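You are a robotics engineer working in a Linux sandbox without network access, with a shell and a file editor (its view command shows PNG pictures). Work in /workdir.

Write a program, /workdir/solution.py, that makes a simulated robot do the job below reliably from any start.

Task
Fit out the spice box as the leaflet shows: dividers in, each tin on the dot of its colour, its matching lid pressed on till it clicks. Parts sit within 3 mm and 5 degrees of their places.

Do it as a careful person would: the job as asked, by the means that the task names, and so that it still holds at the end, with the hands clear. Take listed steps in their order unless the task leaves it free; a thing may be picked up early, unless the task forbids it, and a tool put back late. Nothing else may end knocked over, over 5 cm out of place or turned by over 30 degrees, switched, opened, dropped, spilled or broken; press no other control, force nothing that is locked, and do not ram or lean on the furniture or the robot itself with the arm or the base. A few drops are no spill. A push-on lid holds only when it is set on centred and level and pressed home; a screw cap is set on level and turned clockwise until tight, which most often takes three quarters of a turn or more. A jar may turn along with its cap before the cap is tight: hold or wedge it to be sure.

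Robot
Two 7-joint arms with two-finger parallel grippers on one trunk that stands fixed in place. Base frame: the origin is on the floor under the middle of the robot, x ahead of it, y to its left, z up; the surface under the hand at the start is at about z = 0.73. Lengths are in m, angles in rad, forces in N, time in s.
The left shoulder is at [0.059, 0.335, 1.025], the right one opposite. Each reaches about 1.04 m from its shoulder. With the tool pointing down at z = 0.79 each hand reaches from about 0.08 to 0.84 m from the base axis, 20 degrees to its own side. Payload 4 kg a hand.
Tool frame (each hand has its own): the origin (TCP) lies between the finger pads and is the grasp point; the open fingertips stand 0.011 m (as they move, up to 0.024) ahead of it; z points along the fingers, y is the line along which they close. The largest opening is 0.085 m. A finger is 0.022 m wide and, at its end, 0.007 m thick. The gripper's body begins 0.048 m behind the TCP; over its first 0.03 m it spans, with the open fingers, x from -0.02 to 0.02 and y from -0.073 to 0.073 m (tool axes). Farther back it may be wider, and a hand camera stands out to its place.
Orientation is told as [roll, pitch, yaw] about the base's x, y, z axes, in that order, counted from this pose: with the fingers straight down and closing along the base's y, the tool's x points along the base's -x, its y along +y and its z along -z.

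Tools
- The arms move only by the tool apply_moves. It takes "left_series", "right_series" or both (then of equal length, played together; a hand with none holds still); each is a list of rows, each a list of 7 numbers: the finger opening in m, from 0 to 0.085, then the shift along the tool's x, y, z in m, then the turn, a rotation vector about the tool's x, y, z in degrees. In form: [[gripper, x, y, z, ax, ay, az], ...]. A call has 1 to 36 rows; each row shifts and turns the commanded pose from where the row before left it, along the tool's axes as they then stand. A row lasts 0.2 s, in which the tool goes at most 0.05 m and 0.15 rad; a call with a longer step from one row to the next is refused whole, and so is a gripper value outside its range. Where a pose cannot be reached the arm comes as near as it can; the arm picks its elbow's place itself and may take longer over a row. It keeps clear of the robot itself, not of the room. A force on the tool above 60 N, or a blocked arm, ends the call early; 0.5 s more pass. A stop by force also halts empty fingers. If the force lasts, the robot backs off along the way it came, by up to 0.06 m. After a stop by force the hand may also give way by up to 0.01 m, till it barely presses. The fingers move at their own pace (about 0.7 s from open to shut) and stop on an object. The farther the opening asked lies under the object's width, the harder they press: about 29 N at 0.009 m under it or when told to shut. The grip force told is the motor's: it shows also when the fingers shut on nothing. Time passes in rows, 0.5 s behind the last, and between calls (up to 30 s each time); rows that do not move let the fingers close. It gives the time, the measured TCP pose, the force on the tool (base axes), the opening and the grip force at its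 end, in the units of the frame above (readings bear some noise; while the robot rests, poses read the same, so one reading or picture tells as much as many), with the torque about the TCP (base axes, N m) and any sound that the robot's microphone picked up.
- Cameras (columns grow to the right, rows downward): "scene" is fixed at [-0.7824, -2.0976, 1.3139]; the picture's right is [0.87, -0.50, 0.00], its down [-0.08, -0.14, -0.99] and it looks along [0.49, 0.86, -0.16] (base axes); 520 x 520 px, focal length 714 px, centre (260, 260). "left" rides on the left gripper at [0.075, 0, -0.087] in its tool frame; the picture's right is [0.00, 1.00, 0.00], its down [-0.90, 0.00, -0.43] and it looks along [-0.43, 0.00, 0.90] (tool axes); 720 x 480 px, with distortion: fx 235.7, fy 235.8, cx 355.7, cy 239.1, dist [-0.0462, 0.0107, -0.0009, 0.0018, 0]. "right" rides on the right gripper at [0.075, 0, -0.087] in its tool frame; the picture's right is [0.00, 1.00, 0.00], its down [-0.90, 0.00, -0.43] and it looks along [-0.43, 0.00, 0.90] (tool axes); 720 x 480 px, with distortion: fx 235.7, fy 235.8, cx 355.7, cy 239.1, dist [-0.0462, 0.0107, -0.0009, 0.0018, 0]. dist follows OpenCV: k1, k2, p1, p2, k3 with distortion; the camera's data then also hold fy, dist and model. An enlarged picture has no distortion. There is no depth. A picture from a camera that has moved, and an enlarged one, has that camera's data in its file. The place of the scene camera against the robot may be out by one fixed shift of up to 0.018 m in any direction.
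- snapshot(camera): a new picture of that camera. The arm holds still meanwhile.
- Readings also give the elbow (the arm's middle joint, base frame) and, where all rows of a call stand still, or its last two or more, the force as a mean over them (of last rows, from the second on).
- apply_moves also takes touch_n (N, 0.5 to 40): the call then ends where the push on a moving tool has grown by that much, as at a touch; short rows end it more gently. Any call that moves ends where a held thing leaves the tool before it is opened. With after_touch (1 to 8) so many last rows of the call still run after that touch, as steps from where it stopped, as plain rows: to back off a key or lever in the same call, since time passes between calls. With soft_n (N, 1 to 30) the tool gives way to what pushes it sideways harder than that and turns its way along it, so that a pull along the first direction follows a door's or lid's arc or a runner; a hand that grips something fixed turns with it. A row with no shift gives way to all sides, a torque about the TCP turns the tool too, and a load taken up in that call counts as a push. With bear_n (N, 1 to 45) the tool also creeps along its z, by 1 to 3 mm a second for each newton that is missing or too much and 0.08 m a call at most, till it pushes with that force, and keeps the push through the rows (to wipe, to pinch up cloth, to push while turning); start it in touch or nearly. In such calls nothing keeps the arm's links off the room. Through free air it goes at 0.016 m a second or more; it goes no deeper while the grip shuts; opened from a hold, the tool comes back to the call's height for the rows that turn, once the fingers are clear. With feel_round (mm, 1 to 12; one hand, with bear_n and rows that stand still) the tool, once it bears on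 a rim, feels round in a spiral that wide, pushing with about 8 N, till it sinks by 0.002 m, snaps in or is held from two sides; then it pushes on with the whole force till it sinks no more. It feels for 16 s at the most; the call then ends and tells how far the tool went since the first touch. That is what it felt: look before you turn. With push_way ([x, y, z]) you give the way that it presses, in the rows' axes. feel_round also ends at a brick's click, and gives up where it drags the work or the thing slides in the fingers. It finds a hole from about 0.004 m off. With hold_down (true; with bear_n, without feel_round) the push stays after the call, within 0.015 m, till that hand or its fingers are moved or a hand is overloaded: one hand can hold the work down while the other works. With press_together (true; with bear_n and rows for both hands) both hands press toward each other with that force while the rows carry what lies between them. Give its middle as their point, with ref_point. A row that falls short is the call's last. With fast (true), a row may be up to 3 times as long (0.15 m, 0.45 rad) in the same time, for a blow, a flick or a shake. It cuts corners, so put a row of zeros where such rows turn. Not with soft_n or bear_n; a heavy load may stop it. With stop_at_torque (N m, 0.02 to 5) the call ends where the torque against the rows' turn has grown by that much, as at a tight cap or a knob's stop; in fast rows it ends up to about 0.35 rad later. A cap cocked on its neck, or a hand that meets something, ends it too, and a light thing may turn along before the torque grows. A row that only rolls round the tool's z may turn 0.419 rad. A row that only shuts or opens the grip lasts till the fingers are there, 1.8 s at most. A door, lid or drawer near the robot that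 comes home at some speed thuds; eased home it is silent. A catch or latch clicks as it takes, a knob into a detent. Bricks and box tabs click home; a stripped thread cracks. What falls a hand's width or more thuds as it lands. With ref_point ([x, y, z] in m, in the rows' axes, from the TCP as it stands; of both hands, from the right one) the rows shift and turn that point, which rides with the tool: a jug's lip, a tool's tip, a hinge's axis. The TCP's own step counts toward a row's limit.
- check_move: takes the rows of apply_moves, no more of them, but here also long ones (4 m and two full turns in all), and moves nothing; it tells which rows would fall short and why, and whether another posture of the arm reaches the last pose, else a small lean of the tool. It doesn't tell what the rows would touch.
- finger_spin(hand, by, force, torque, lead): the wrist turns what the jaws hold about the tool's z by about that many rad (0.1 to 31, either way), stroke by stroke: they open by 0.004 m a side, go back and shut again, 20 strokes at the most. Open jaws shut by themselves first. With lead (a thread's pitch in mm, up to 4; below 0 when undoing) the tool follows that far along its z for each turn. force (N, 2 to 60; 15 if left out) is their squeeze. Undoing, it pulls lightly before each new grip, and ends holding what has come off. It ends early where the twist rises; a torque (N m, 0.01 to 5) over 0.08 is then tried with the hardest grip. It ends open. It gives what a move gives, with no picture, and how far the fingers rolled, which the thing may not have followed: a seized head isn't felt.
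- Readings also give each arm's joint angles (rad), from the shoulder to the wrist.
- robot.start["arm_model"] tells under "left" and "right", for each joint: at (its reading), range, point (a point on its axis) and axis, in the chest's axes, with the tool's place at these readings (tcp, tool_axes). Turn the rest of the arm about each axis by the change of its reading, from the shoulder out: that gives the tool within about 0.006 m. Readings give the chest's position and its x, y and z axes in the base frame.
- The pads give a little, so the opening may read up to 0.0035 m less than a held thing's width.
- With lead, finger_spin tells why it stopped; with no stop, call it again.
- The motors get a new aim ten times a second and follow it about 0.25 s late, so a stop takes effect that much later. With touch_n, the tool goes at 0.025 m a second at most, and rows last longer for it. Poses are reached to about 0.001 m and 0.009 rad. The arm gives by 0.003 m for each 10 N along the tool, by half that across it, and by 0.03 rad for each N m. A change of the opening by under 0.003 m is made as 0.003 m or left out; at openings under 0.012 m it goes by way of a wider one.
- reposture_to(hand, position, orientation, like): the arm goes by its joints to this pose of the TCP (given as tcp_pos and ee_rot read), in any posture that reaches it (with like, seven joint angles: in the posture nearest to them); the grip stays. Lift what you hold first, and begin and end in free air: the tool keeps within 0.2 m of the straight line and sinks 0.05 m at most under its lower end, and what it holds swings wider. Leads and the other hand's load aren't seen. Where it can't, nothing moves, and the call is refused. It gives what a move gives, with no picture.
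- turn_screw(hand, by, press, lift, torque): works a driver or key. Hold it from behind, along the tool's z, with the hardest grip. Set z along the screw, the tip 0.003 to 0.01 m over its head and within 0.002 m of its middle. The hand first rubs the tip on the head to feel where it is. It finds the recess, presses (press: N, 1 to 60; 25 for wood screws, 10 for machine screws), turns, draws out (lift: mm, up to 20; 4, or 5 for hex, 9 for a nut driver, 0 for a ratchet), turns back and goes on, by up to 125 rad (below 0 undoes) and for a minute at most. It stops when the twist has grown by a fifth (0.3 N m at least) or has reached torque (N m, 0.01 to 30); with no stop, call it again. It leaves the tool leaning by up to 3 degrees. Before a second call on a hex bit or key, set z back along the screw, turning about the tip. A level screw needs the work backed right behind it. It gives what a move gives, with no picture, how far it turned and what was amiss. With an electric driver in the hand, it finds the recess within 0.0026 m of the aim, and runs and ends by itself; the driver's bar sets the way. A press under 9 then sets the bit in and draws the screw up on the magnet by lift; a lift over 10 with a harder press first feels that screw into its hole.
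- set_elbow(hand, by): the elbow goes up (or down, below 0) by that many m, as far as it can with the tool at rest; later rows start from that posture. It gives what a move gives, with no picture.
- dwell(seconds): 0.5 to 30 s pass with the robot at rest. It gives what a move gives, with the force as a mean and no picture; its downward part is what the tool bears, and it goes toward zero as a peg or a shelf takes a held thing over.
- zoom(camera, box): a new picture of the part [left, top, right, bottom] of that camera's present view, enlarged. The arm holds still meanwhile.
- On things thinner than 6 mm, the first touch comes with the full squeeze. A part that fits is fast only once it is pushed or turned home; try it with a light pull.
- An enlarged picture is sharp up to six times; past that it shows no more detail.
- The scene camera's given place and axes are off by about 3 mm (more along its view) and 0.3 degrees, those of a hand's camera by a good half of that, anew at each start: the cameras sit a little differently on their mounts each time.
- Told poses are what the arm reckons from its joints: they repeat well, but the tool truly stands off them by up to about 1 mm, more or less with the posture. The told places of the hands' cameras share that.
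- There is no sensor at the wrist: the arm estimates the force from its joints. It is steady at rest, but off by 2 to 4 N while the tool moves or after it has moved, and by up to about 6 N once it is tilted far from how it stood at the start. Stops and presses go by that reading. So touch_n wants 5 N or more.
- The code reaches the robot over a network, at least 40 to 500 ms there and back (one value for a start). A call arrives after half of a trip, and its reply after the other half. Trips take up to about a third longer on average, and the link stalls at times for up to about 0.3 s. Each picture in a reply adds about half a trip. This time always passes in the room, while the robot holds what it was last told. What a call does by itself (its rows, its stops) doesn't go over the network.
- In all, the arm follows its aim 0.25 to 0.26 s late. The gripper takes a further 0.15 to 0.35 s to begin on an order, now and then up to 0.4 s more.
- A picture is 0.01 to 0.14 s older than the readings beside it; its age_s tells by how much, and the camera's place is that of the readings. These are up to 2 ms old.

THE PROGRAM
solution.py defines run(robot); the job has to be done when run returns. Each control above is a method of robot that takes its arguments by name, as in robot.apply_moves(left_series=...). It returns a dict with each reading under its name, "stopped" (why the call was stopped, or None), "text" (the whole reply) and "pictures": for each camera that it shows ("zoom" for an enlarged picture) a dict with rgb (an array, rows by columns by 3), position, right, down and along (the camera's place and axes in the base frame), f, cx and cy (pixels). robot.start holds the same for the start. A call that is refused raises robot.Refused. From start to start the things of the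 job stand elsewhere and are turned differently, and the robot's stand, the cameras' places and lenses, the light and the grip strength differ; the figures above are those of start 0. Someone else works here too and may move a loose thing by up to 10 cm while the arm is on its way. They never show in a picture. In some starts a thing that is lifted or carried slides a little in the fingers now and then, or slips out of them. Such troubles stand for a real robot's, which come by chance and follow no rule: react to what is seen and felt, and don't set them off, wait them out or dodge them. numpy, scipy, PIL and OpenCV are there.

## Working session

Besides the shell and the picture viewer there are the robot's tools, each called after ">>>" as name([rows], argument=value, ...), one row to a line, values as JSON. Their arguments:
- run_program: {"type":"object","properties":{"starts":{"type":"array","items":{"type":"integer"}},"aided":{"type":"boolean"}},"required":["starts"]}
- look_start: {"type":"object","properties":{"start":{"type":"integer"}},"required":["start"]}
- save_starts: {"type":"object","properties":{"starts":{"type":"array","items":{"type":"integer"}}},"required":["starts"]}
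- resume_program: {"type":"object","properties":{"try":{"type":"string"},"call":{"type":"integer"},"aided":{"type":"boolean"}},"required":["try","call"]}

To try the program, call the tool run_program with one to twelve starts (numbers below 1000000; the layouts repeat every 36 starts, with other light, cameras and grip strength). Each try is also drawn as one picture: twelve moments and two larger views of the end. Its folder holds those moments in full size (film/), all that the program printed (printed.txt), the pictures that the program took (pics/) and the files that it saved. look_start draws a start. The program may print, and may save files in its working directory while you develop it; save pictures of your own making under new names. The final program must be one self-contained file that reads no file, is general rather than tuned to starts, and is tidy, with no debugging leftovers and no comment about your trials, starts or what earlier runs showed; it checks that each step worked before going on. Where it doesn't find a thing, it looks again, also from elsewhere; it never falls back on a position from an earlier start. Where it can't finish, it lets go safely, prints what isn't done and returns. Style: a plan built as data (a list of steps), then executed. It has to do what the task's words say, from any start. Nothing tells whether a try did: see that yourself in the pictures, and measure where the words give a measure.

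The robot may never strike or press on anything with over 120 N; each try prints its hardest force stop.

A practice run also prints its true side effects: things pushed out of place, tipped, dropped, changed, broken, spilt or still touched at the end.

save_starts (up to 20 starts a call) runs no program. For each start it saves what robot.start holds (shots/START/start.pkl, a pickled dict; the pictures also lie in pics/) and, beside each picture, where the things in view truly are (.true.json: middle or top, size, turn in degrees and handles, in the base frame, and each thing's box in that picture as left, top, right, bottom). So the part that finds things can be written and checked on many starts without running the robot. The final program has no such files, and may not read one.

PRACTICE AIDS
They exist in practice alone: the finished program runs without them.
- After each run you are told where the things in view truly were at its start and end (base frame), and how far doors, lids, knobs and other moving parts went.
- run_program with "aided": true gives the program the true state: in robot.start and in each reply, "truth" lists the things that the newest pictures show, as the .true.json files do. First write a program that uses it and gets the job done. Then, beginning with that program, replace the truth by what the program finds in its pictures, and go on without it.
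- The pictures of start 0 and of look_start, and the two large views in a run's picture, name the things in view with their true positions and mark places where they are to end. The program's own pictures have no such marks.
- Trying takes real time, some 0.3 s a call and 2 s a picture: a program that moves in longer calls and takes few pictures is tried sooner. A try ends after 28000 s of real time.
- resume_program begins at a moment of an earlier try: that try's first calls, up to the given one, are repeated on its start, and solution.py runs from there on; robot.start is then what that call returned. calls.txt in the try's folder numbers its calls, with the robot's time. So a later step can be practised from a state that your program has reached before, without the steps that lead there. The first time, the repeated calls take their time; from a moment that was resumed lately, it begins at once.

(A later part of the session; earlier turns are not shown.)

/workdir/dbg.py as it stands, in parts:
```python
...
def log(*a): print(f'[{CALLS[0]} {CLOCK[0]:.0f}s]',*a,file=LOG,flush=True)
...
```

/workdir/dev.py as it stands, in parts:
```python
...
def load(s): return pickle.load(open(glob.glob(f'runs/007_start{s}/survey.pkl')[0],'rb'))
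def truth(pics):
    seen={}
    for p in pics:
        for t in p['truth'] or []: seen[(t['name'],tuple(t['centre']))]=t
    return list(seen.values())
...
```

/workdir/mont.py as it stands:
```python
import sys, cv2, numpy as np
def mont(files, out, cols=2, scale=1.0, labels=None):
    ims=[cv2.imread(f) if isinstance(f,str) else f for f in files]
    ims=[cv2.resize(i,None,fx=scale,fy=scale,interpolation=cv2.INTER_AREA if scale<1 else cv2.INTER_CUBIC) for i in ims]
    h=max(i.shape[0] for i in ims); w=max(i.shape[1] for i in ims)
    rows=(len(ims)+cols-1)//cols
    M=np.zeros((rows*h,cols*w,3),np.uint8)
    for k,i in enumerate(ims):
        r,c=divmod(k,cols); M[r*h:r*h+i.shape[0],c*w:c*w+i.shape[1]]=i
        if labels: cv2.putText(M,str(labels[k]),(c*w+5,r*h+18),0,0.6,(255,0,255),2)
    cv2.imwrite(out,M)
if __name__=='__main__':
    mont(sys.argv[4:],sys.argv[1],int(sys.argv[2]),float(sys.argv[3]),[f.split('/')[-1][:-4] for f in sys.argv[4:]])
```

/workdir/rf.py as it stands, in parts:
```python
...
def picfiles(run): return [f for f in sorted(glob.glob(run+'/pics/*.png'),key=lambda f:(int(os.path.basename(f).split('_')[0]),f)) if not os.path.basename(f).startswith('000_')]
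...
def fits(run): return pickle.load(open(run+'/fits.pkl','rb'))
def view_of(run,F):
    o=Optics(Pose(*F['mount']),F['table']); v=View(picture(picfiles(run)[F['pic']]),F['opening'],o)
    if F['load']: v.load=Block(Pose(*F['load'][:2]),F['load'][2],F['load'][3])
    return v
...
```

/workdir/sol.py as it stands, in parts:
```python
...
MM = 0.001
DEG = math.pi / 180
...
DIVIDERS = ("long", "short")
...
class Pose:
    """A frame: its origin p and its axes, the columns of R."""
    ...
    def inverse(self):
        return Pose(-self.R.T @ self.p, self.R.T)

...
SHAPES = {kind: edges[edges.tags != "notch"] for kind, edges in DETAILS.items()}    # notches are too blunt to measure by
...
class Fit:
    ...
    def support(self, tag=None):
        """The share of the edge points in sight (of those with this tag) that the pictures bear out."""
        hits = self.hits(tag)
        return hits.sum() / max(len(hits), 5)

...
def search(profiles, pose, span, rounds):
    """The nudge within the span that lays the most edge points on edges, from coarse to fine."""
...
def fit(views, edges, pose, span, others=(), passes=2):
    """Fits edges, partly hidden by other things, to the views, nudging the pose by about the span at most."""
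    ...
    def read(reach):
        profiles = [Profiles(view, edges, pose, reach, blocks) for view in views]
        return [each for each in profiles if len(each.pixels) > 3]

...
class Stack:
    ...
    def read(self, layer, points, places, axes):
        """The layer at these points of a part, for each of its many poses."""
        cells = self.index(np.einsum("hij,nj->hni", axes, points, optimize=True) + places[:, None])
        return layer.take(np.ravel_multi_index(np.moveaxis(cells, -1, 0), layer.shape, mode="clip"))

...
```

```bash
cd /workdir; cat > solution.py <<'P'
import resource, os
def run(robot):
    for n in ("RLIMIT_AS","RLIMIT_DATA","RLIMIT_CPU","RLIMIT_RSS","RLIMIT_FSIZE"):
        print(n, resource.getrlimit(getattr(resource,n)))
    print(os.cpu_count(), os.environ.get("OMP_NUM_THREADS"), resource.getrusage(resource.RUSAGE_SELF).ru_maxrss)
P
free -m; cat /sys/fs/cgroup/memory.max /sys/fs/cgroup/memory.peak /sys/fs/cgroup/memory.events 2>/dev/null; grep -A60 "DROPPED orange lid" runs/027_start21/log.txt | grep -v cand | cut -c1-190 | head -14; cat dc.py
```

```text
               total        used        free      shared  buff/cache   available
Mem:            3984         360        3386          13         472        3624
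Swap:              0           0           0
[1185 1935s] DROPPED orange lid 1.07 [560.4  449.14 929.25]
[1185 1935s] SETBACK Setback injected drop
[1186 1937s] survey from pic 357
[1216 1969s]    fit <genexpr> box pic371 d=[ 0.38  0.45 -0.58] r=[ 0.   0.  -0.3] sup=0.97 top=0.97 end=0.96 n=168
[1216 1969s] found False 0 box [568.33 309.44 754.  ] rpy[  0.     0.   -95.73] mount [-2.26  1.92 -2.23] rpy[ 0.06  0.   -0.  ] table [5.19 0.37 0.07]
[1216 1969s]     
[1246 2014s]    fit <genexpr> box pic386 d=[ 0.59  0.62 -0.43] r=[ 0.    0.   -0.25] sup=0.96 top=0.95 end=0.97 n=162
[1246 2014s] found False 0 box [568.46 309.56 754.  ] rpy[  0.     0.   -95.71] mount [-2.26  1.92 -2.23] rpy[ 0.06  0.   -0.  ] table [5.22 0.37 0.07]
[1246 2014s]     
[1254 2042s]    inspected orange lid [561.46 449.67 913.44] 0.16 -> None [] pic 390
[1254 2042s] == orange lid
[1256 2080s]    unwind left [-0.64  0.65 -0.81  1.4   0.47  1.29  1.75] -> [-0.56  0.19 -0.16  1.74  0.03  1.22 -0.14]
[1256 2080s] SETBACK Lost the orange lid is nowhere in sight
[1256 2080s] survey from pic 391
from rf import *
def cases(runs):
    out=[]
    for run in runs:
        T=dict(pickle.load(open(run+'/truth.pkl','rb'))); files=picfiles(run)
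        for i,c in enumerate(pickle.load(open(run+'/cases.pkl','rb'))):
            c.update(run=run,i=i,files=[files[p] for p in c['pics']],name=f'{run[-2:]}.{i}')
            if c['kind']!='survey':
                name=f"{c['colour']} {c['kind']}" if c['colour'] else c['kind']+' divider'
                known=[t[1] for t in c['things'] if t[0]==c['kind'] and t[3]==c['colour']]+[o['true']['centre'] for o in out if o['run']==run and o['kind']==c['kind']=='short' and o.get('true')]
                cand=[t for p in c['pics'] for t in T.get(p,[]) if t['name']==name and all(np.linalg.norm(np.subtract(t['centre'],k))>.006 for k in known)]
                c['true']=cand[-1] if cand else None
            out.append(c)
    return out
def views(c):
    o=Optics(Pose(*c['mount']),c['table']); return [View(picture(f),.085,o) for f in c['files']]
def things(c): return [Thing(k,Pose(p,R),col) for k,p,R,col in c['things']]
if __name__=='__main__':
    C=[c for c in cases(sorted(glob.glob(sys.argv[1]))) if c['kind']!='survey']; ims=[]
    for c in C:
        t=c['true']; print(c['name'],c['colour'],c['kind'],len(c['pics']),t and (t['centre'],t['tilt'],f"off {np.linalg.norm((t['centre']-c['spot'])[:2])*1000:.0f}"))
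        p=np.array(t['centre'] if t else c['spot']); v=views(c)[0]; u=v.project(p)[0]
        s=(150 if c['kind']=='long' else 90 if t else 150)/.25*v.data['f']/1000/110
        im=cv2.warpAffine(v.data['rgb'][...,::-1],np.array([[1/s,0,110-u[0]/s],[0,1/s,110-u[1]/s]]),(220,220),flags=cv2.INTER_AREA); ims.append(im)
    mont(ims,'view/a.png',9,1.0,[c['name'] for c in C])
```

>>> run_program(starts=[24], aided=true)

```text
start 24: the program ran to its end; ended at 0 s after 0 calls; force stops 0; side effects: none; picture: runs/028_start24/film.png
truly, at the start (base frame, m): spice box middle [0.564, 0.297, 0.754], turned -90.0 degrees; long divider middle [0.681, 0.3, 0.754], turned -90.0 degrees; short divider middle [0.656, 0.129, 0.746], turned -176.0 degrees; short divider middle [0.721, 0.226, 0.754], turned -90.0 degrees; short divider middle [0.734, 0.555, 0.746], turned -75.0 degrees; red tin middle [0.359, 0.496, 0.759], turned 114.0 degrees; yellow tin middle [0.564, 0.664, 0.759], turned -147.0 degrees; green tin middle [0.572, 0.756, 0.759], turned -84.0 degrees; blue tin middle [0.658, 0.664, 0.759], turned -148.0 degrees; orange tin middle [0.658, 0.49, 0.759], turned 151.0 degrees; black tin middle [0.485, 0.532, 0.759], turned -32.0 degrees; white tin middle [0.329, 0.366, 0.759], turned -95.0 degrees; purple tin middle [0.559, 0.545, 0.759], turned -23.0 degrees; red lid middle [0.523, -0.017, 0.737], turned 24.0 degrees; yellow lid middle [0.459, 0.128, 0.737], turned 89.0 degrees; green lid middle [0.603, 0.012, 0.737], turned -102.0 degrees
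truly, at the end (base frame, m): spice box middle [0.564, 0.297, 0.754], turned -90.0 degrees; long divider middle [0.681, 0.3, 0.754], turned -90.0 degrees; short divider middle [0.656, 0.129, 0.746], turned -176.0 degrees; short divider middle [0.721, 0.226, 0.754], turned -90.0 degrees; short divider middle [0.734, 0.555, 0.746], turned -75.0 degrees; red tin middle [0.359, 0.496, 0.759], turned 114.0 degrees; yellow tin middle [0.564, 0.664, 0.759], turned -147.0 degrees; green tin middle [0.572, 0.756, 0.759], turned -84.0 degrees; blue tin middle [0.658, 0.664, 0.759], turned -148.0 degrees; orange tin middle [0.658, 0.49, 0.759], turned 151.0 degrees; black tin middle [0.485, 0.532, 0.759], turned -32.0 degrees; white tin middle [0.329, 0.366, 0.759], turned -95.0 degrees; purple tin middle [0.559, 0.545, 0.759], turned -23.0 degrees; red lid middle [0.523, -0.017, 0.737], turned 24.0 degrees; yellow lid middle [0.459, 0.128, 0.737], turned 89.0 degrees; green lid middle [0.603, 0.012, 0.737], turned -102.0 degrees
RLIMIT_AS (-1, -1)
RLIMIT_DATA (-1, -1)
RLIMIT_CPU (-1, -1)
RLIMIT_RSS (-1, -1)
RLIMIT_FSIZE (-1, -1)
2 1 38212
```

```bash
cd /workdir; python3 - <<'P'
from rf import *
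fs=picfiles('runs/027_start24')
ims=[cv2.imread(fs[k]) for k in (95,97)]
cv2.imwrite('view/a.png',np.hstack(ims))
fs=picfiles('runs/027_start21')
cv2.imwrite('view/b.png',np.vstack([np.hstack([cv2.imread(fs[k]) for k in (387,388)]),np.hstack([cv2.imread(fs[k]) for k in (389,390)])]))
P
```

```text
(no output)
```

View /workdir/view/a.png

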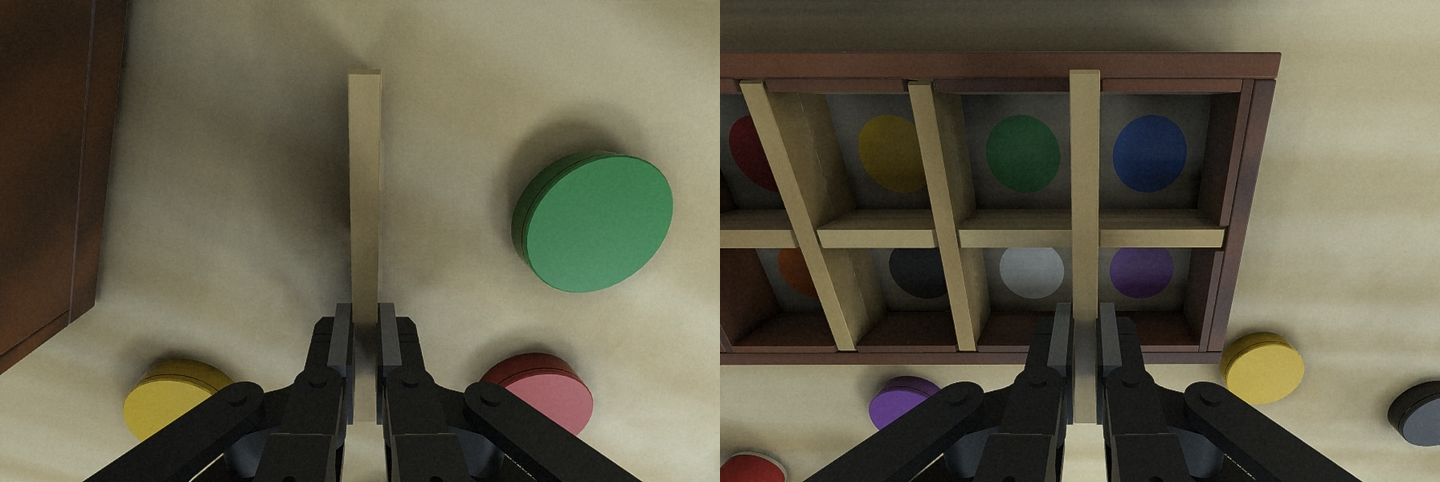

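View /workdir/view/b.png

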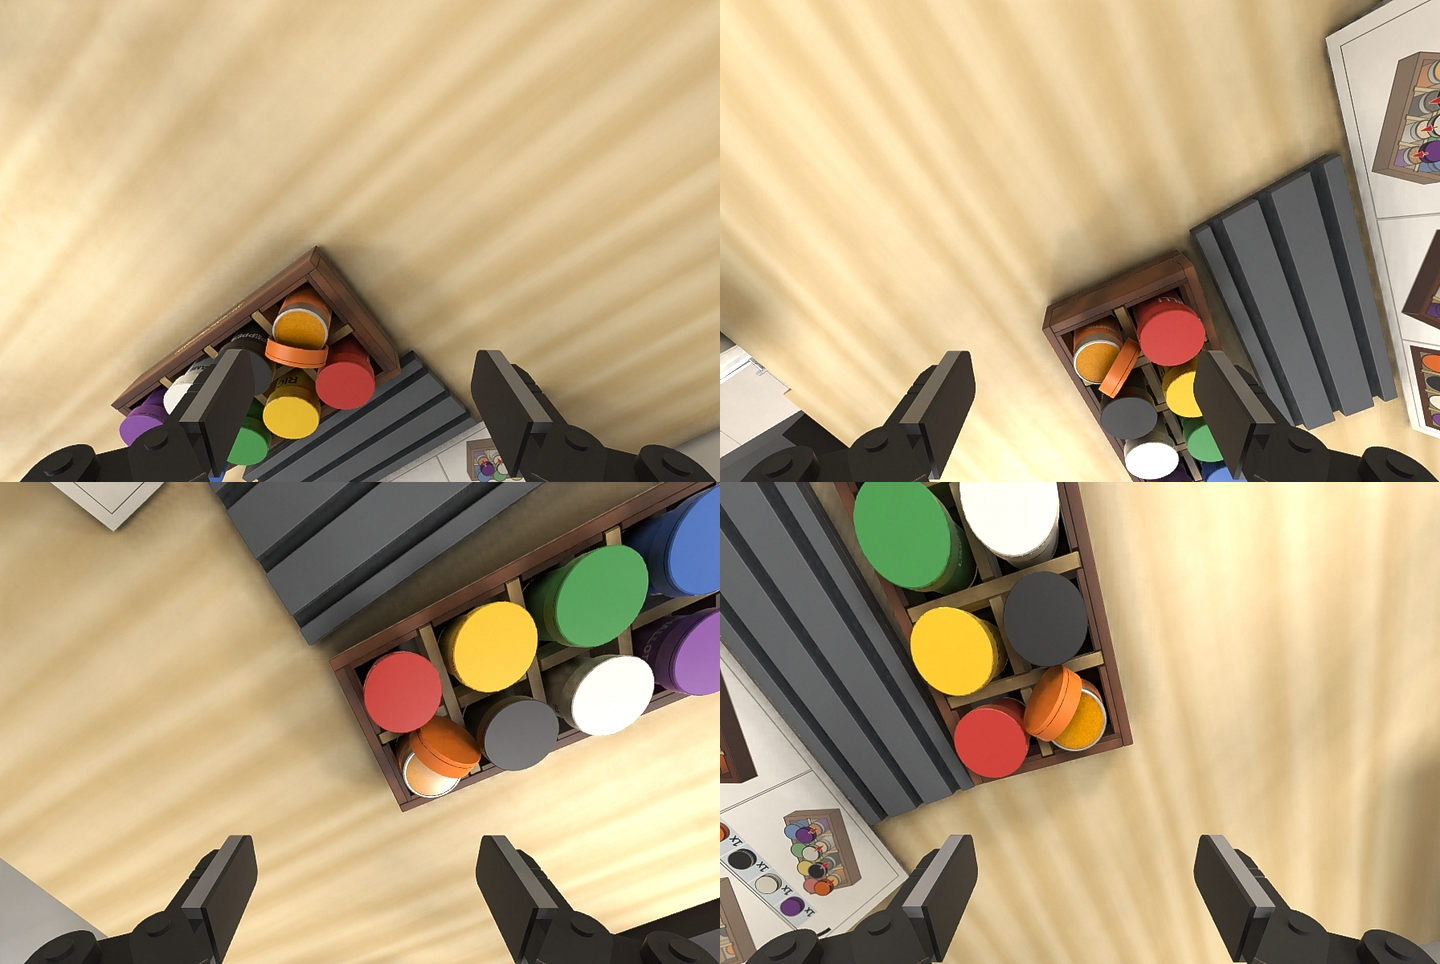

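```bash
cd /workdir; cat > t32.py <<'P'
from rf import *
import re
rows=[]
for run in sorted(glob.glob('runs/02[4-7]_start*')):
    if not os.path.exists(run+'/fits.pkl'): continue
    L=open(run+'/log.txt').read().split('\n'); FF=fits(run); last=None
    for F in FF:
        if F['kind'] not in DIVIDERS: continue
        if F['who']=='take': last=F
        if F['who']!='set_in': continue
        k=[i for i,l in enumerate(L) if f"fit set_in {F['kind']} pic{F['pic']} " in l][0]
        t=[l for l in L[k-4:k] if 'TRUE held' in l]; tt=re.search(r'tilt (\S+)',t[-1]).group(1) if t else '?'
        out=[]
        for G in (last,F):
            v=view_of(run,G); v.load=None; P=Pose(*G['pose']); kind=G['kind']
            r=fit([v],SHAPES[kind],P,(3*MM,MM,4*MM,0,6*DEG,.4*DEG),passes=3); e=P.inverse()@r.pose
            out.append(np.r_[e.p[[0,2]]*1000,Rotation.from_matrix(e.R).as_rotvec(degrees=True)[1],r.support(),r.support('end')])
        print(run[5:],F['kind'][0],F['pic'],tt,'take',out[0].round(1),'check',out[1].round(1),flush=True)
P
python3 t32.py > /tmp/t32.txt; wc -l /tmp/t32.txt; python3 - <<'P'
import re,numpy as np
A=[]
for l in open('/tmp/t32.txt'):
    a,b=[np.array(x.split(),float) for x in re.findall(r'\[([^\]]*)\]',l)]; tt=l.split()[3]
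    bad=tt!='?' and abs(float(tt.split('/')[0])-float(tt.split('/')[1]))>1.5
    if bad or abs(b[2])>1.0 or abs(b[1])>1.8: print(l.strip(),'<<<' if bad else '')
    if not bad: A.append(np.r_[a,b,l.split()[1]=='l'])
A=np.array(A)
for k in (0,1): print(A[A[:,-1]==k].mean(0).round(2),A[A[:,-1]==k].std(0).round(2))
P
```

```text
79 /tmp/t32.txt
024_start0 s 43 4/0.2 take [-1.2 -0.2  0.   1.   1. ] check [-0.2 -1.2  2.9  1.   0.9] <<<
024_start18 l 47 0/0.3 take [ 0.2 -0.9 -0.8  1.   1. ] check [ 0.6 -2.6 -1.5  1.   1. ] 
024_start5 s 37 0/0.0 take [-1.  -0.8 -0.1  1.   1. ] check [ 0.3  1.3 -1.1  1.   1. ] 
024_start5 s 43 2/0.4 take [ 0.2  1.1 -1.6  1.   1. ] check [-0.  -0.7  0.5  1.   1. ] <<<
024_start7 s 37 1/0.2 take [0.7 1.  2.2 1.  1. ] check [-0.2  1.1  1.3  1.   1. ] 
024_start7 s 43 1/0.1 take [-1.5 -3.1 -3.4  1.   1. ] check [-0.8 -2.5 -1.8  1.   1. ] 
025_start10 l 25 0/0.1 take [0.4 0.  0.9 1.  1. ] check [ 0.1 -2.4  1.5  1.   1. ] 
025_start10 s 43 0/0.0 take [0.2 0.1 0.8 1.  1. ] check [0.4 0.5 2.5 1.  1. ] 
025_start12 l 25 0/0.3 take [-0.5  1.9 -0.1  1.   1. ] check [-0.9 -1.9  1.2  1.   1. ] 
025_start12 s 37 0/0.1 take [-1.5 -1.2 -0.2  1.   1. ] check [-0.5  0.8 -1.7  1.   1. ] 
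025_start9 s 37 1/0.7 take [ 0.3  1.3 -0.9  1.   1. ] check [ 0.3  1.3 -1.1  1.   1. ] 
026_start14 l 25 0/0.4 take [ 0.4  3.4 -0.5  1.   1. ] check [-0.2 -0.9  1.8  0.9  1. ] 
026_start15 s 43 0/0.0 take [ 0.1  1.  -1.1  1.   1. ] check [ 0.1  0.7 -1.1  1.   1. ] 
026_start18 l 32 1/0.7 take [ 0.2  0.2 -0.2  1.   1. ] check [-1.4 -2.2  1.3  1.   1. ] 
026_start18 s 38 4/0.1 take [-1.1 -0.7 -0.6  1.   1. ] check [-0.2 -2.1  2.7  1.   1. ] <<<
026_start18 s 55 4/0.3 take [ 0.1 -0.1  0.8  1.   1. ] check [-1.  -3.   0.5  1.   1. ] <<<
026_start3 l 25 0/0.2 take [ 0.2  1.8 -0.4  1.   1. ] check [-0.3 -2.6  1.3  0.9  1. ] 
026_start7 s 37 1/0.2 take [0.6 0.7 2.  1.  1. ] check [-0.3  0.9  1.1  1.   1. ] 
026_start9 l 25 0/0.1 take [0.  1.4 0.1 1.  1. ] check [-0.3 -1.5  1.2  0.9  1. ] 
026_start9 s 43 1/0.1 take [-0.5  1.2  1.9  1.   1. ] check [-0.3  0.6  1.1  1.   1. ] 
027_start17 l 25 0/0.1 take [-0.1  1.6 -0.6  1.   1. ] check [ 0.2 -1.9 -0.9  1.   1. ] 
027_start17 s 39 1/0.2 take [ 0.   0.3 -0.5  1.   1. ] check [ 0.   0.9 -1.2  1.   1. ] 
027_start20 s 83 0/0.1 take [-0.  -0.3  0.1  1.   1. ] check [ 0.2  0.8 -1.2  1.   1. ] 
027_start20 s 90 0/0.2 take [ 0.2  1.6 -1.3  1.   1. ] check [ 0.2  1.5 -1.3  1.   1. ] 
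027_start21 l 25 0/0.2 take [-0.   0.   0.2  1.   1. ] check [-0.3 -2.2  0.9  0.9  1. ] 
027_start26 s 116 2/0.2 take [-0.3  0.5  1.1  1.   1. ] check [-0.  -0.9 -0.6  1.   1. ] <<<
[-0.04  0.26 -0.06  1.    1.    0.01  0.53 -0.08  1.    1.    0.  ] [0.64 0.96 1.37 0.   0.02 0.36 0.55 0.9  0.   0.01 0.  ]
[ 0.12  0.74 -0.2   1.    1.   -0.07 -1.03  0.46  0.97  1.    1.  ] [0.37 1.51 0.65 0.   0.   0.52 1.24 0.94 0.04 0.   0.  ]
```

```bash
cd /workdir; for r in 19 20; do grep -B17 -m1 "tin does not go into" runs/027_start$r/log.txt | grep -v -E "cand|fit " | cut -c1-170; echo; done; grep -h "   marks" runs/027*/log.txt | awk '{print $4,$5}' | awk '$2<0.8' | sort -k2 -n | tr '\n' ';'
```

```text
[382 585s]    lower to 790 left=-0.1 went=60.1 drift=[ 0.  -0.1] F=[-0.8 -0.1  2.3] w=58.8/58.0
[384 587s]    grip 30 -> 41.6
[385 587s]       TRUE held yellow tin off(tool) [ 0.41 -0.55 -0.01] tilt 0/0.3 yaw -45.0/-120.0
[388 590s]    choice left 16 cost 0.3 at [569.73 422.68 807.18] ang [-140.29    0.     -0.34] open 50 [-1.1   0.55 -0.14  1.66  0.08  0.95 -0.12]
[390 593s]       TRUE held yellow tin off(tool) [-0.11  0.07  0.35] tilt 0/0.2 yaw -65.0/-140.2
[392 595s]       TRUE held yellow tin off(tool) [-1.    0.09 -0.36] tilt 0/0.2 yaw -65.0/-140.2
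[392 595s]    marks 65 1.00 pic 101
[392 595s]    marks 50 1.00 pic 101
[394 597s]    settle n=2 err=0.40 dz=5.0
[395 601s]    lower to 803 left=8.2 went=35.8 drift=[ 0.2 -1. ] F=[ 1.2 -1.5  2. ] w=41.2/30.0
[395 601s]    wiggle 0.0015
[403 610s]    lower to 803 left=8.1 went=-0.1 drift=[-0.5  0.1] F=[-0.1  0.4  1.2] w=41.2/30.0
[403 610s]    wiggle 0.0015
[411 618s]    lower to 803 left=8.0 went=-0.1 drift=[-0.3  0.1] F=[0.1 1.1 0.9] w=41.2/30.0
[411 618s] SETBACK Setback the yellow tin does not go into its place

[337 688s]    lower to 790 left=-0.4 went=63.9 drift=[0.  0.2] F=[0.6 1.6 2.5] w=57.7/58.0
[339 690s]    grip 30 -> 41.6
[340 690s]       TRUE held blue tin off(tool) [ 0.3   1.12 -0.  ] tilt 0/0.4 yaw 95.0/-135.0
[343 694s]    choice left 20 cost 0.3 at [590.03 213.85 806.45] ang [-179.82   -0.     -0.11] open 50 [-0.59  0.87  0.17  1.02 -0.13  1.26 -0.05]
[345 698s]       TRUE held blue tin off(tool) [1.64 0.87 0.3 ] tilt 0/0.1 yaw 53.0/-179.6
[347 701s]       TRUE held blue tin off(tool) [ 2.16  0.49 -0.62] tilt 0/0.1 yaw 53.0/-179.6
[347 701s]    marks 64 0.83 pic 97
[347 701s]    marks 49 0.96 pic 97
[351 707s]    settle n=4 err=0.09 dz=3.3
[352 711s]    lower to 802 left=9.7 went=32.6 drift=[ 0.  -0.3] F=[0.2 1.7 1.4] w=41.1/30.0
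[352 711s]    wiggle 0.0015
[360 722s]    lower to 802 left=9.7 went=-0.1 drift=[-0.2  0.3] F=[0.9 2.8 1.1] w=41.1/30.0
[360 722s]    wiggle 0.0015
[368 732s]    lower to 802 left=9.9 went=-0.1 drift=[-0.3  0.2] F=[-0.1  2.1  1.8] w=41.1/30.0
[368 732s] SETBACK Setback the blue tin does not go into its place

20 0.00;3 0.00;33 0.00;33 0.00;33 0.04;64 0.14;7 0.14;49 0.16;66 0.26;23 0.35;64 0.53;23 0.65;21 0.67;3 0.67;40 0.72;43 0.77;19 0.79;39 0.79;39 0.79;55 0.79;
```

```bash
cd /workdir; cat > slid2.py <<'P'
import sys,re,glob
# every check of the load: true offset against the verdict
for run in sys.argv[1:]:
    L=open(run+'/log.txt').read().split('\n')
    for i,l in enumerate(L):
        if '   marks' in l and '   marks' not in L[i-1]:
            t=[x for x in L[i-2:i] if 'TRUE held' in x and x.split()[0]==l.split()[0]]
            ms=[' '.join(x.split()[3:5]) for x in L[i:i+2] if '   marks' in x]
            slid=any('has slid' in x for x in L[i:i+3]); off=tilt=None
            if t:
                off=[float(v) for v in re.search(r'\(tool\) \[([^\]]*)\]',t[-1]).group(1).split()]; a,b=map(float,re.search(r'tilt (\S+)/(\S+)',t[-1]).groups()); tilt=abs(a-b)
            big=t and (tilt>1.6 or max(map(abs,off))>2.2)
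            if slid or big: print(run[5:],l.split()[0],t and ' '.join(t[-1].split()[4:6]),off,tilt and round(tilt),ms,'SLID' if slid else 'missed')
P
python3 slid2.py runs/026* runs/027*
```

```text
026_start18 [87 long divider [0.64, 0.05, 3.03] 2 ['34 0.11'] SLID
026_start18 [150 short divider [-1.65, -1.09, 2.07] 4 ['7 1.00'] missed
026_start18 [266 short divider [-1.66, -0.92, 1.37] 4 ['15 0.64'] missed
026_start18 [408 green tin [-0.1, -0.26, 5.47] 1 ['127 0.24'] SLID
026_start18 [795 [] None None ['43 0.25'] SLID
026_start3 [298 purple tin [0.67, -1.37, 0.38] 0 ['120 0.46'] SLID
026_start7 [170 short divider [0.67, 0.01, -0.46] 0 ['11 0.45'] SLID
026_start9 [396 blue lid [-0.69, -0.46, -5.9] 0 ['72 0.09'] SLID
027_start19 [59 long divider [-0.85, -0.43, 0.39] 0 ['15 1.00', '7 0.14'] SLID
027_start19 [315 blue tin [0.05, 0.69, 3.04] 0.0 ['66 0.26'] SLID
027_start20 [173 long divider [1.65, -0.8, 4.39] 5 ['23 0.35'] SLID
027_start20 [392 blue tin [2.32, 0.59, -0.41] 0 ['65 0.80', '51 0.82'] missed
027_start20 [1321 [] None None ['33 0.04'] SLID
027_start21 [376 green tin [1.31, 1.27, 2.05] 1 ['64 0.14'] SLID
027_start24 [317 short divider [0.56, 0.29, 4.54] 7 ['3 0.00', '0 9.00'] missed
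027_start26 [60 long divider [1.44, -1.1, 9.87] 9 ['20 0.00'] SLID
027_start26 [392 short divider [1.17, 0.39, 1.48] 2 ['7 1.00', '0 9.00'] missed
027_start26 [430 blue tin [1.57, 0.32, 0.75] 0 ['64 0.53', '49 0.16'] SLID
027_start26 [1058 green lid [1.05, 0.49, -6.61] 0 ['33 0.00'] SLID
027_start26 [1428 [] None None ['33 0.00'] SLID
```

```bash
cd /workdir; for r in 19 20; do grep -A5 -m1 "tin does not go into" runs/027_start$r/log.txt | grep lower | cut -c1-170; done
python3 - <<'P'
s=open('t32.py').read()
s=s.replace("out.append(np.r_[e.p[[0,2]]*1000,Rotation.from_matrix(e.R).as_rotvec(degrees=True)[1],r.support(),r.support('end')])",
"under=P.inverse()(v.tool([0.055,0,0]))*[1,0,0]+[0,0,.016]; out.append(((r.pose(under)-P(under))[2]*1000))")
s=s.replace("'take',out[0].round(1),'check',out[1].round(1)","f'{out[0]:.1f} {out[1]:.1f}'")
open('t32.py','w').write(s)
P
python3 t32.py > /tmp/t32.txt; for k in s l; do awk -v k=$k '$2==k{split($4,a,"/"); d=a[1]-a[2]; printf "%s%s(%s) ", $6, (d>1.5?"*" int(d+.5):""), $5}' /tmp/t32.txt | tr ' ' '\n' | sort -n | tr '\n' ' '; echo; done
```

```text
[417 629s]    lower to 786 left=9.1 went=66.0 drift=[0.9 0.2] F=[-0.2  1.5  1.9] w=41.2/30.0
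[374 745s]    lower to 785 left=10.8 went=64.0 drift=[-0.1 -0.7] F=[-0.6  1.8  1.3] w=41.1/30.0
-3.7*4(-0.3) -3.2*4(-0.3) -2.9*4(-0.3) -2.0(-2.1) -1.2*2(1.2) -1.0*2(2.0) -0.7(-0.8) 0.0(1.9) 0.1(-1.0) 0.1(-2.2) 0.1(1.7) 0.3(-1.1) 0.3(0.2) 0.3(1.2) 0.5(-0.7) 0.6(-1.0) 0.6(0.8) 0.7(-0.7) 0.7(0.6) 0.7(1.4) 0.8(-1.4) 0.8(0.9) 0.8(1.8) 0.8(1.9) 0.8(2.1) 0.9(-0.5) 0.9(-0.7) 0.9(0.5) 0.9(0.6) 0.9(0.9) 0.9(1.2) 0.9(1.6) 1.0(2.9) 1.1(-0.3) 1.1(0.6) 1.1(1.1) 1.1(1.8) 1.2(-0.9) 1.2(-1.1) 1.2(1.8) 1.2(2.3) 1.2(2.3) 1.3(-0.4) 1.3(-0.8) 1.3(0.9) 1.3(1.6) 1.4(1.5) 1.4(1.7) 1.4(2.2) 1.5(-0.4) 1.6(-1.5) 1.6(0.1) 1.6(0.4) 1.6(0.5) 1.6(1.9) 1.7(-1.0) 1.8(2.3) 1.9(-0.7) 1.9(1.8) 2.3(2.4) 
-0.9(0.3) -0.7(1.3) -0.6(-1.1) -0.6(2.5) -0.4(0.3) -0.3(-0.1) -0.1(1.1) -0.1(1.4) -0.1(1.8) 0.0(0.4) 0.1(1.7) 0.3(1.6) 0.5(2.1) 0.5(2.7) 0.6(0.1) 1.2(2.2) 1.7(2.7) 2.1(1.3) 2.2(1.9) 
```

```bash
cd /workdir; grep -E "== .* lid|snap|shift|SETB|MOVED" runs/027_start20/log.txt | tail -32 | cut -c1-150; python3 - <<'P'
import pickle
T=pickle.load(open('runs/027_start20/truth.pkl','rb'))
last={}
for n,ts in T:
    for t in ts:
        if t['name'] in('red lid','blue lid','red tin','blue tin','yellow lid') and n>300:
            s=(tuple(t['centre']),t['tilt'])
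            if last.get(t['name'])!=s and t['centre'][2]<.81: print(n,t['name'],s)
            last[t['name']]=s
print(T[-1][1][-1])
P
```

```text
[467 891s]       TRUE MOVED orange tin [0.568, 0.484, 0.759]->[0.566, 0.485, 0.759] tilt 0 yaw 90.0->90.0
[555 1094s] SETBACK Setback stopped in row 1 (left hand): the held thing left the tool; the commanded pose is now the measured one
[560 1101s]       TRUE MOVED red tin [0.671, 0.489, 0.751]->[0.682, 0.472, 0.762] tilt 60 yaw -14.0->-117.0
[655 1348s]       TRUE MOVED red tin [0.682, 0.472, 0.762]->[0.642, 0.539, 0.759] tilt 0 yaw -117.0->-9.0
[768 1522s] SETBACK Setback injected drop
[871 1757s]       TRUE MOVED orange tin [0.566, 0.46, 0.751]->[0.439, 0.04, 0.759] tilt 0 yaw -176.0->19.0
[894 1792s] == blue lid
[907 1812s] SETBACK Setback injected drop
[948 1892s] == blue lid
[1004 2018s]    NEWS apply_moves ['heard: snap']
[1013 2030s] == green lid
[1048 2085s]    NEWS apply_moves ['heard: snap']
[1052 2088s] == yellow lid
[1086 2143s]    NEWS apply_moves ['heard: snap']
[1090 2146s] == red lid
[1112 2181s]    NEWS apply_moves ['heard: snap']
[1121 2193s]    shift red lid
[1137 2217s]       TRUE MOVED red tin [0.589, 0.386, 0.775]->[0.591, 0.386, 0.775] tilt 0 yaw 14.0->14.0
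[1137 2217s]       TRUE MOVED red lid [0.589, 0.386, 0.802]->[0.591, 0.386, 0.802] tilt 0 yaw -29.0->-29.0
[1138 2217s] == purple lid
[1174 2272s]    NEWS apply_moves ['heard: snap']
[1178 2276s] == white lid
[1207 2323s]    NEWS apply_moves ['heard: snap']
[1211 2326s] == black lid
[1225 2350s] SETBACK Setback injected drop
[1266 2427s] == black lid
[1301 2496s]    NEWS apply_moves ['heard: snap']
[1304 2499s]       TRUE MOVED black tin [0.532, 0.329, 0.775]->[0.534, 0.329, 0.775] tilt 0 yaw -62.0->-62.0
[1305 2499s] == orange lid
[1321 2524s] SETBACK Setback the orange lid has slid in the fingers
[1324 2530s] == orange lid
[1365 2596s]    NEWS apply_moves ['heard: snap']
301 red tin ((0.589, 0.387, 0.775), 0)
301 blue tin ((0.591, 0.213, 0.775), 0)
301 red lid ((0.522, 0.091, 0.737), 0)
301 yellow lid ((0.697, 0.092, 0.737), 0)
306 blue tin ((0.591, 0.212, 0.775), 0)
318 yellow lid ((0.697, 0.091, 0.737), 0)
322 yellow lid ((0.591, 0.329, 0.801), 0)
330 red tin ((0.589, 0.386, 0.775), 0)
330 red lid ((0.589, 0.386, 0.802), 0)
334 red tin ((0.591, 0.386, 0.775), 0)
334 red lid ((0.591, 0.386, 0.802), 0)
{'name': 'green lid', 'centre': [0.59, 0.27, 0.801], 'size': [0.048, 0.048, 0.014], 'yaw': -6.0, 'tilt': 0, 'foot_top_z': [0.794, 0.808]}
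```

```bash
cd /workdir; python3 - <<'P'
import pickle,glob,collections,os
C=collections.Counter()
for run in sorted(glob.glob('runs/02[3-7]_start*')):
    if not os.path.exists(run+'/truth.pkl'): continue
    last={}
    for n,ts in pickle.load(open(run+'/truth.pkl','rb')):
        for t in ts:
            if t['name'].endswith(' lid') and .79<t['centre'][2]<.806: last[t['name']]=(t['centre'][2],*t['foot_top_z'],t['tilt'])
    for k,v in last.items():
        C[v]+=1
        if v[0]!=.801: print(run,k,v)
print(C)
P
sed -n '/1090 2146s. == red lid/,/1121 2193s/p' runs/027_start20/log.txt | grep -E "lower|press|snap" | cut -c1-150;  sed -n '/948 1892s. == blue lid/,/1052 2088s/p' runs/027_start20/log.txt | grep -E "lower|press|snap|==" | tail -17| cut -c1-150
```

```text
runs/025_start12 red lid (0.802, 0.773, 0.83, 90)
runs/027_start20 red lid (0.802, 0.795, 0.809, 0)
Counter({(0.801, 0.794, 0.808, 0): 40, (0.802, 0.773, 0.83, 90): 1, (0.802, 0.795, 0.809, 0): 1})
[1095 2157s]    lower to 753 left=0.1 went=60.8 drift=[0.4 0.7] F=[-1.2 -0.2 -0.1] w=64.5/64.2
[1111 2179s]    lower to 816 left=2.9 went=17.3 drift=[ 0.4 -0.2] F=[-0.9 -0.6  4.6] w=48.1/36.2
[1112 2181s]    NEWS apply_moves ['heard: snap']
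[1117 2190s]    lower to 829 left=2.8 went=11.7 drift=[-0.2  0.2] F=[-1.7 -1.8 -0.4] w=0.0/0.0
[948 1892s] == blue lid
[955 1922s]    lower to 754 left=-0.9 went=64.0 drift=[-0.9 -0.5] F=[-0.1  0.8  0.2] w=64.0/64.2
[972 1966s]    lower to 748 left=3.6 went=71.4 drift=[0.  0.3] F=[-2.1  0.5  0.8] w=48.1/36.2
[983 1990s]    lower to 753 left=-0.1 went=61.4 drift=[0.1 0.2] F=[ 0.1 -0.2 -0.3] w=64.0/64.2
[1003 2016s]    lower to 816 left=3.7 went=13.0 drift=[ 0.3 -0.2] F=[-0.3  0.9  5.3] w=48.1/36.2
[1004 2018s]    NEWS apply_moves ['heard: snap']
[1009 2028s]    lower to 829 left=3.3 went=11.3 drift=[-0.8 -0.3] F=[-1.1  0.7  1.3] w=0.0/0.0
[1013 2030s] == green lid
[1018 2040s]    lower to 753 left=-0.2 went=61.7 drift=[-0.2  0.2] F=[1.5 0.1 0.9] w=64.7/64.2
[1038 2068s]    lower to 815 left=4.2 went=13.6 drift=[0.3 0.8] F=[-1.  -0.4  0.2] w=48.1/36.2
[1044 2079s]    lower to 829 left=3.3 went=11.0 drift=[0.3 0.2] F=[-0.8  0.1  1.5] w=0.0/0.0
[1045 2080s]       press tip [588.55 270.16 808.14] F [-1.3  0.1  4.7]
[1046 2082s]       press tip [588.99 270.23 807.84] F [-3.3 -0.3 11.2]
[1047 2083s]       press tip [589.36 270.03 807.75] F [-3.2 -0.2 15.8]
[1048 2085s]    NEWS apply_moves ['heard: snap']
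[1048 2085s]       press tip [589.24 270.31 806.65] F [-2.3 -0.4 18. ]
```

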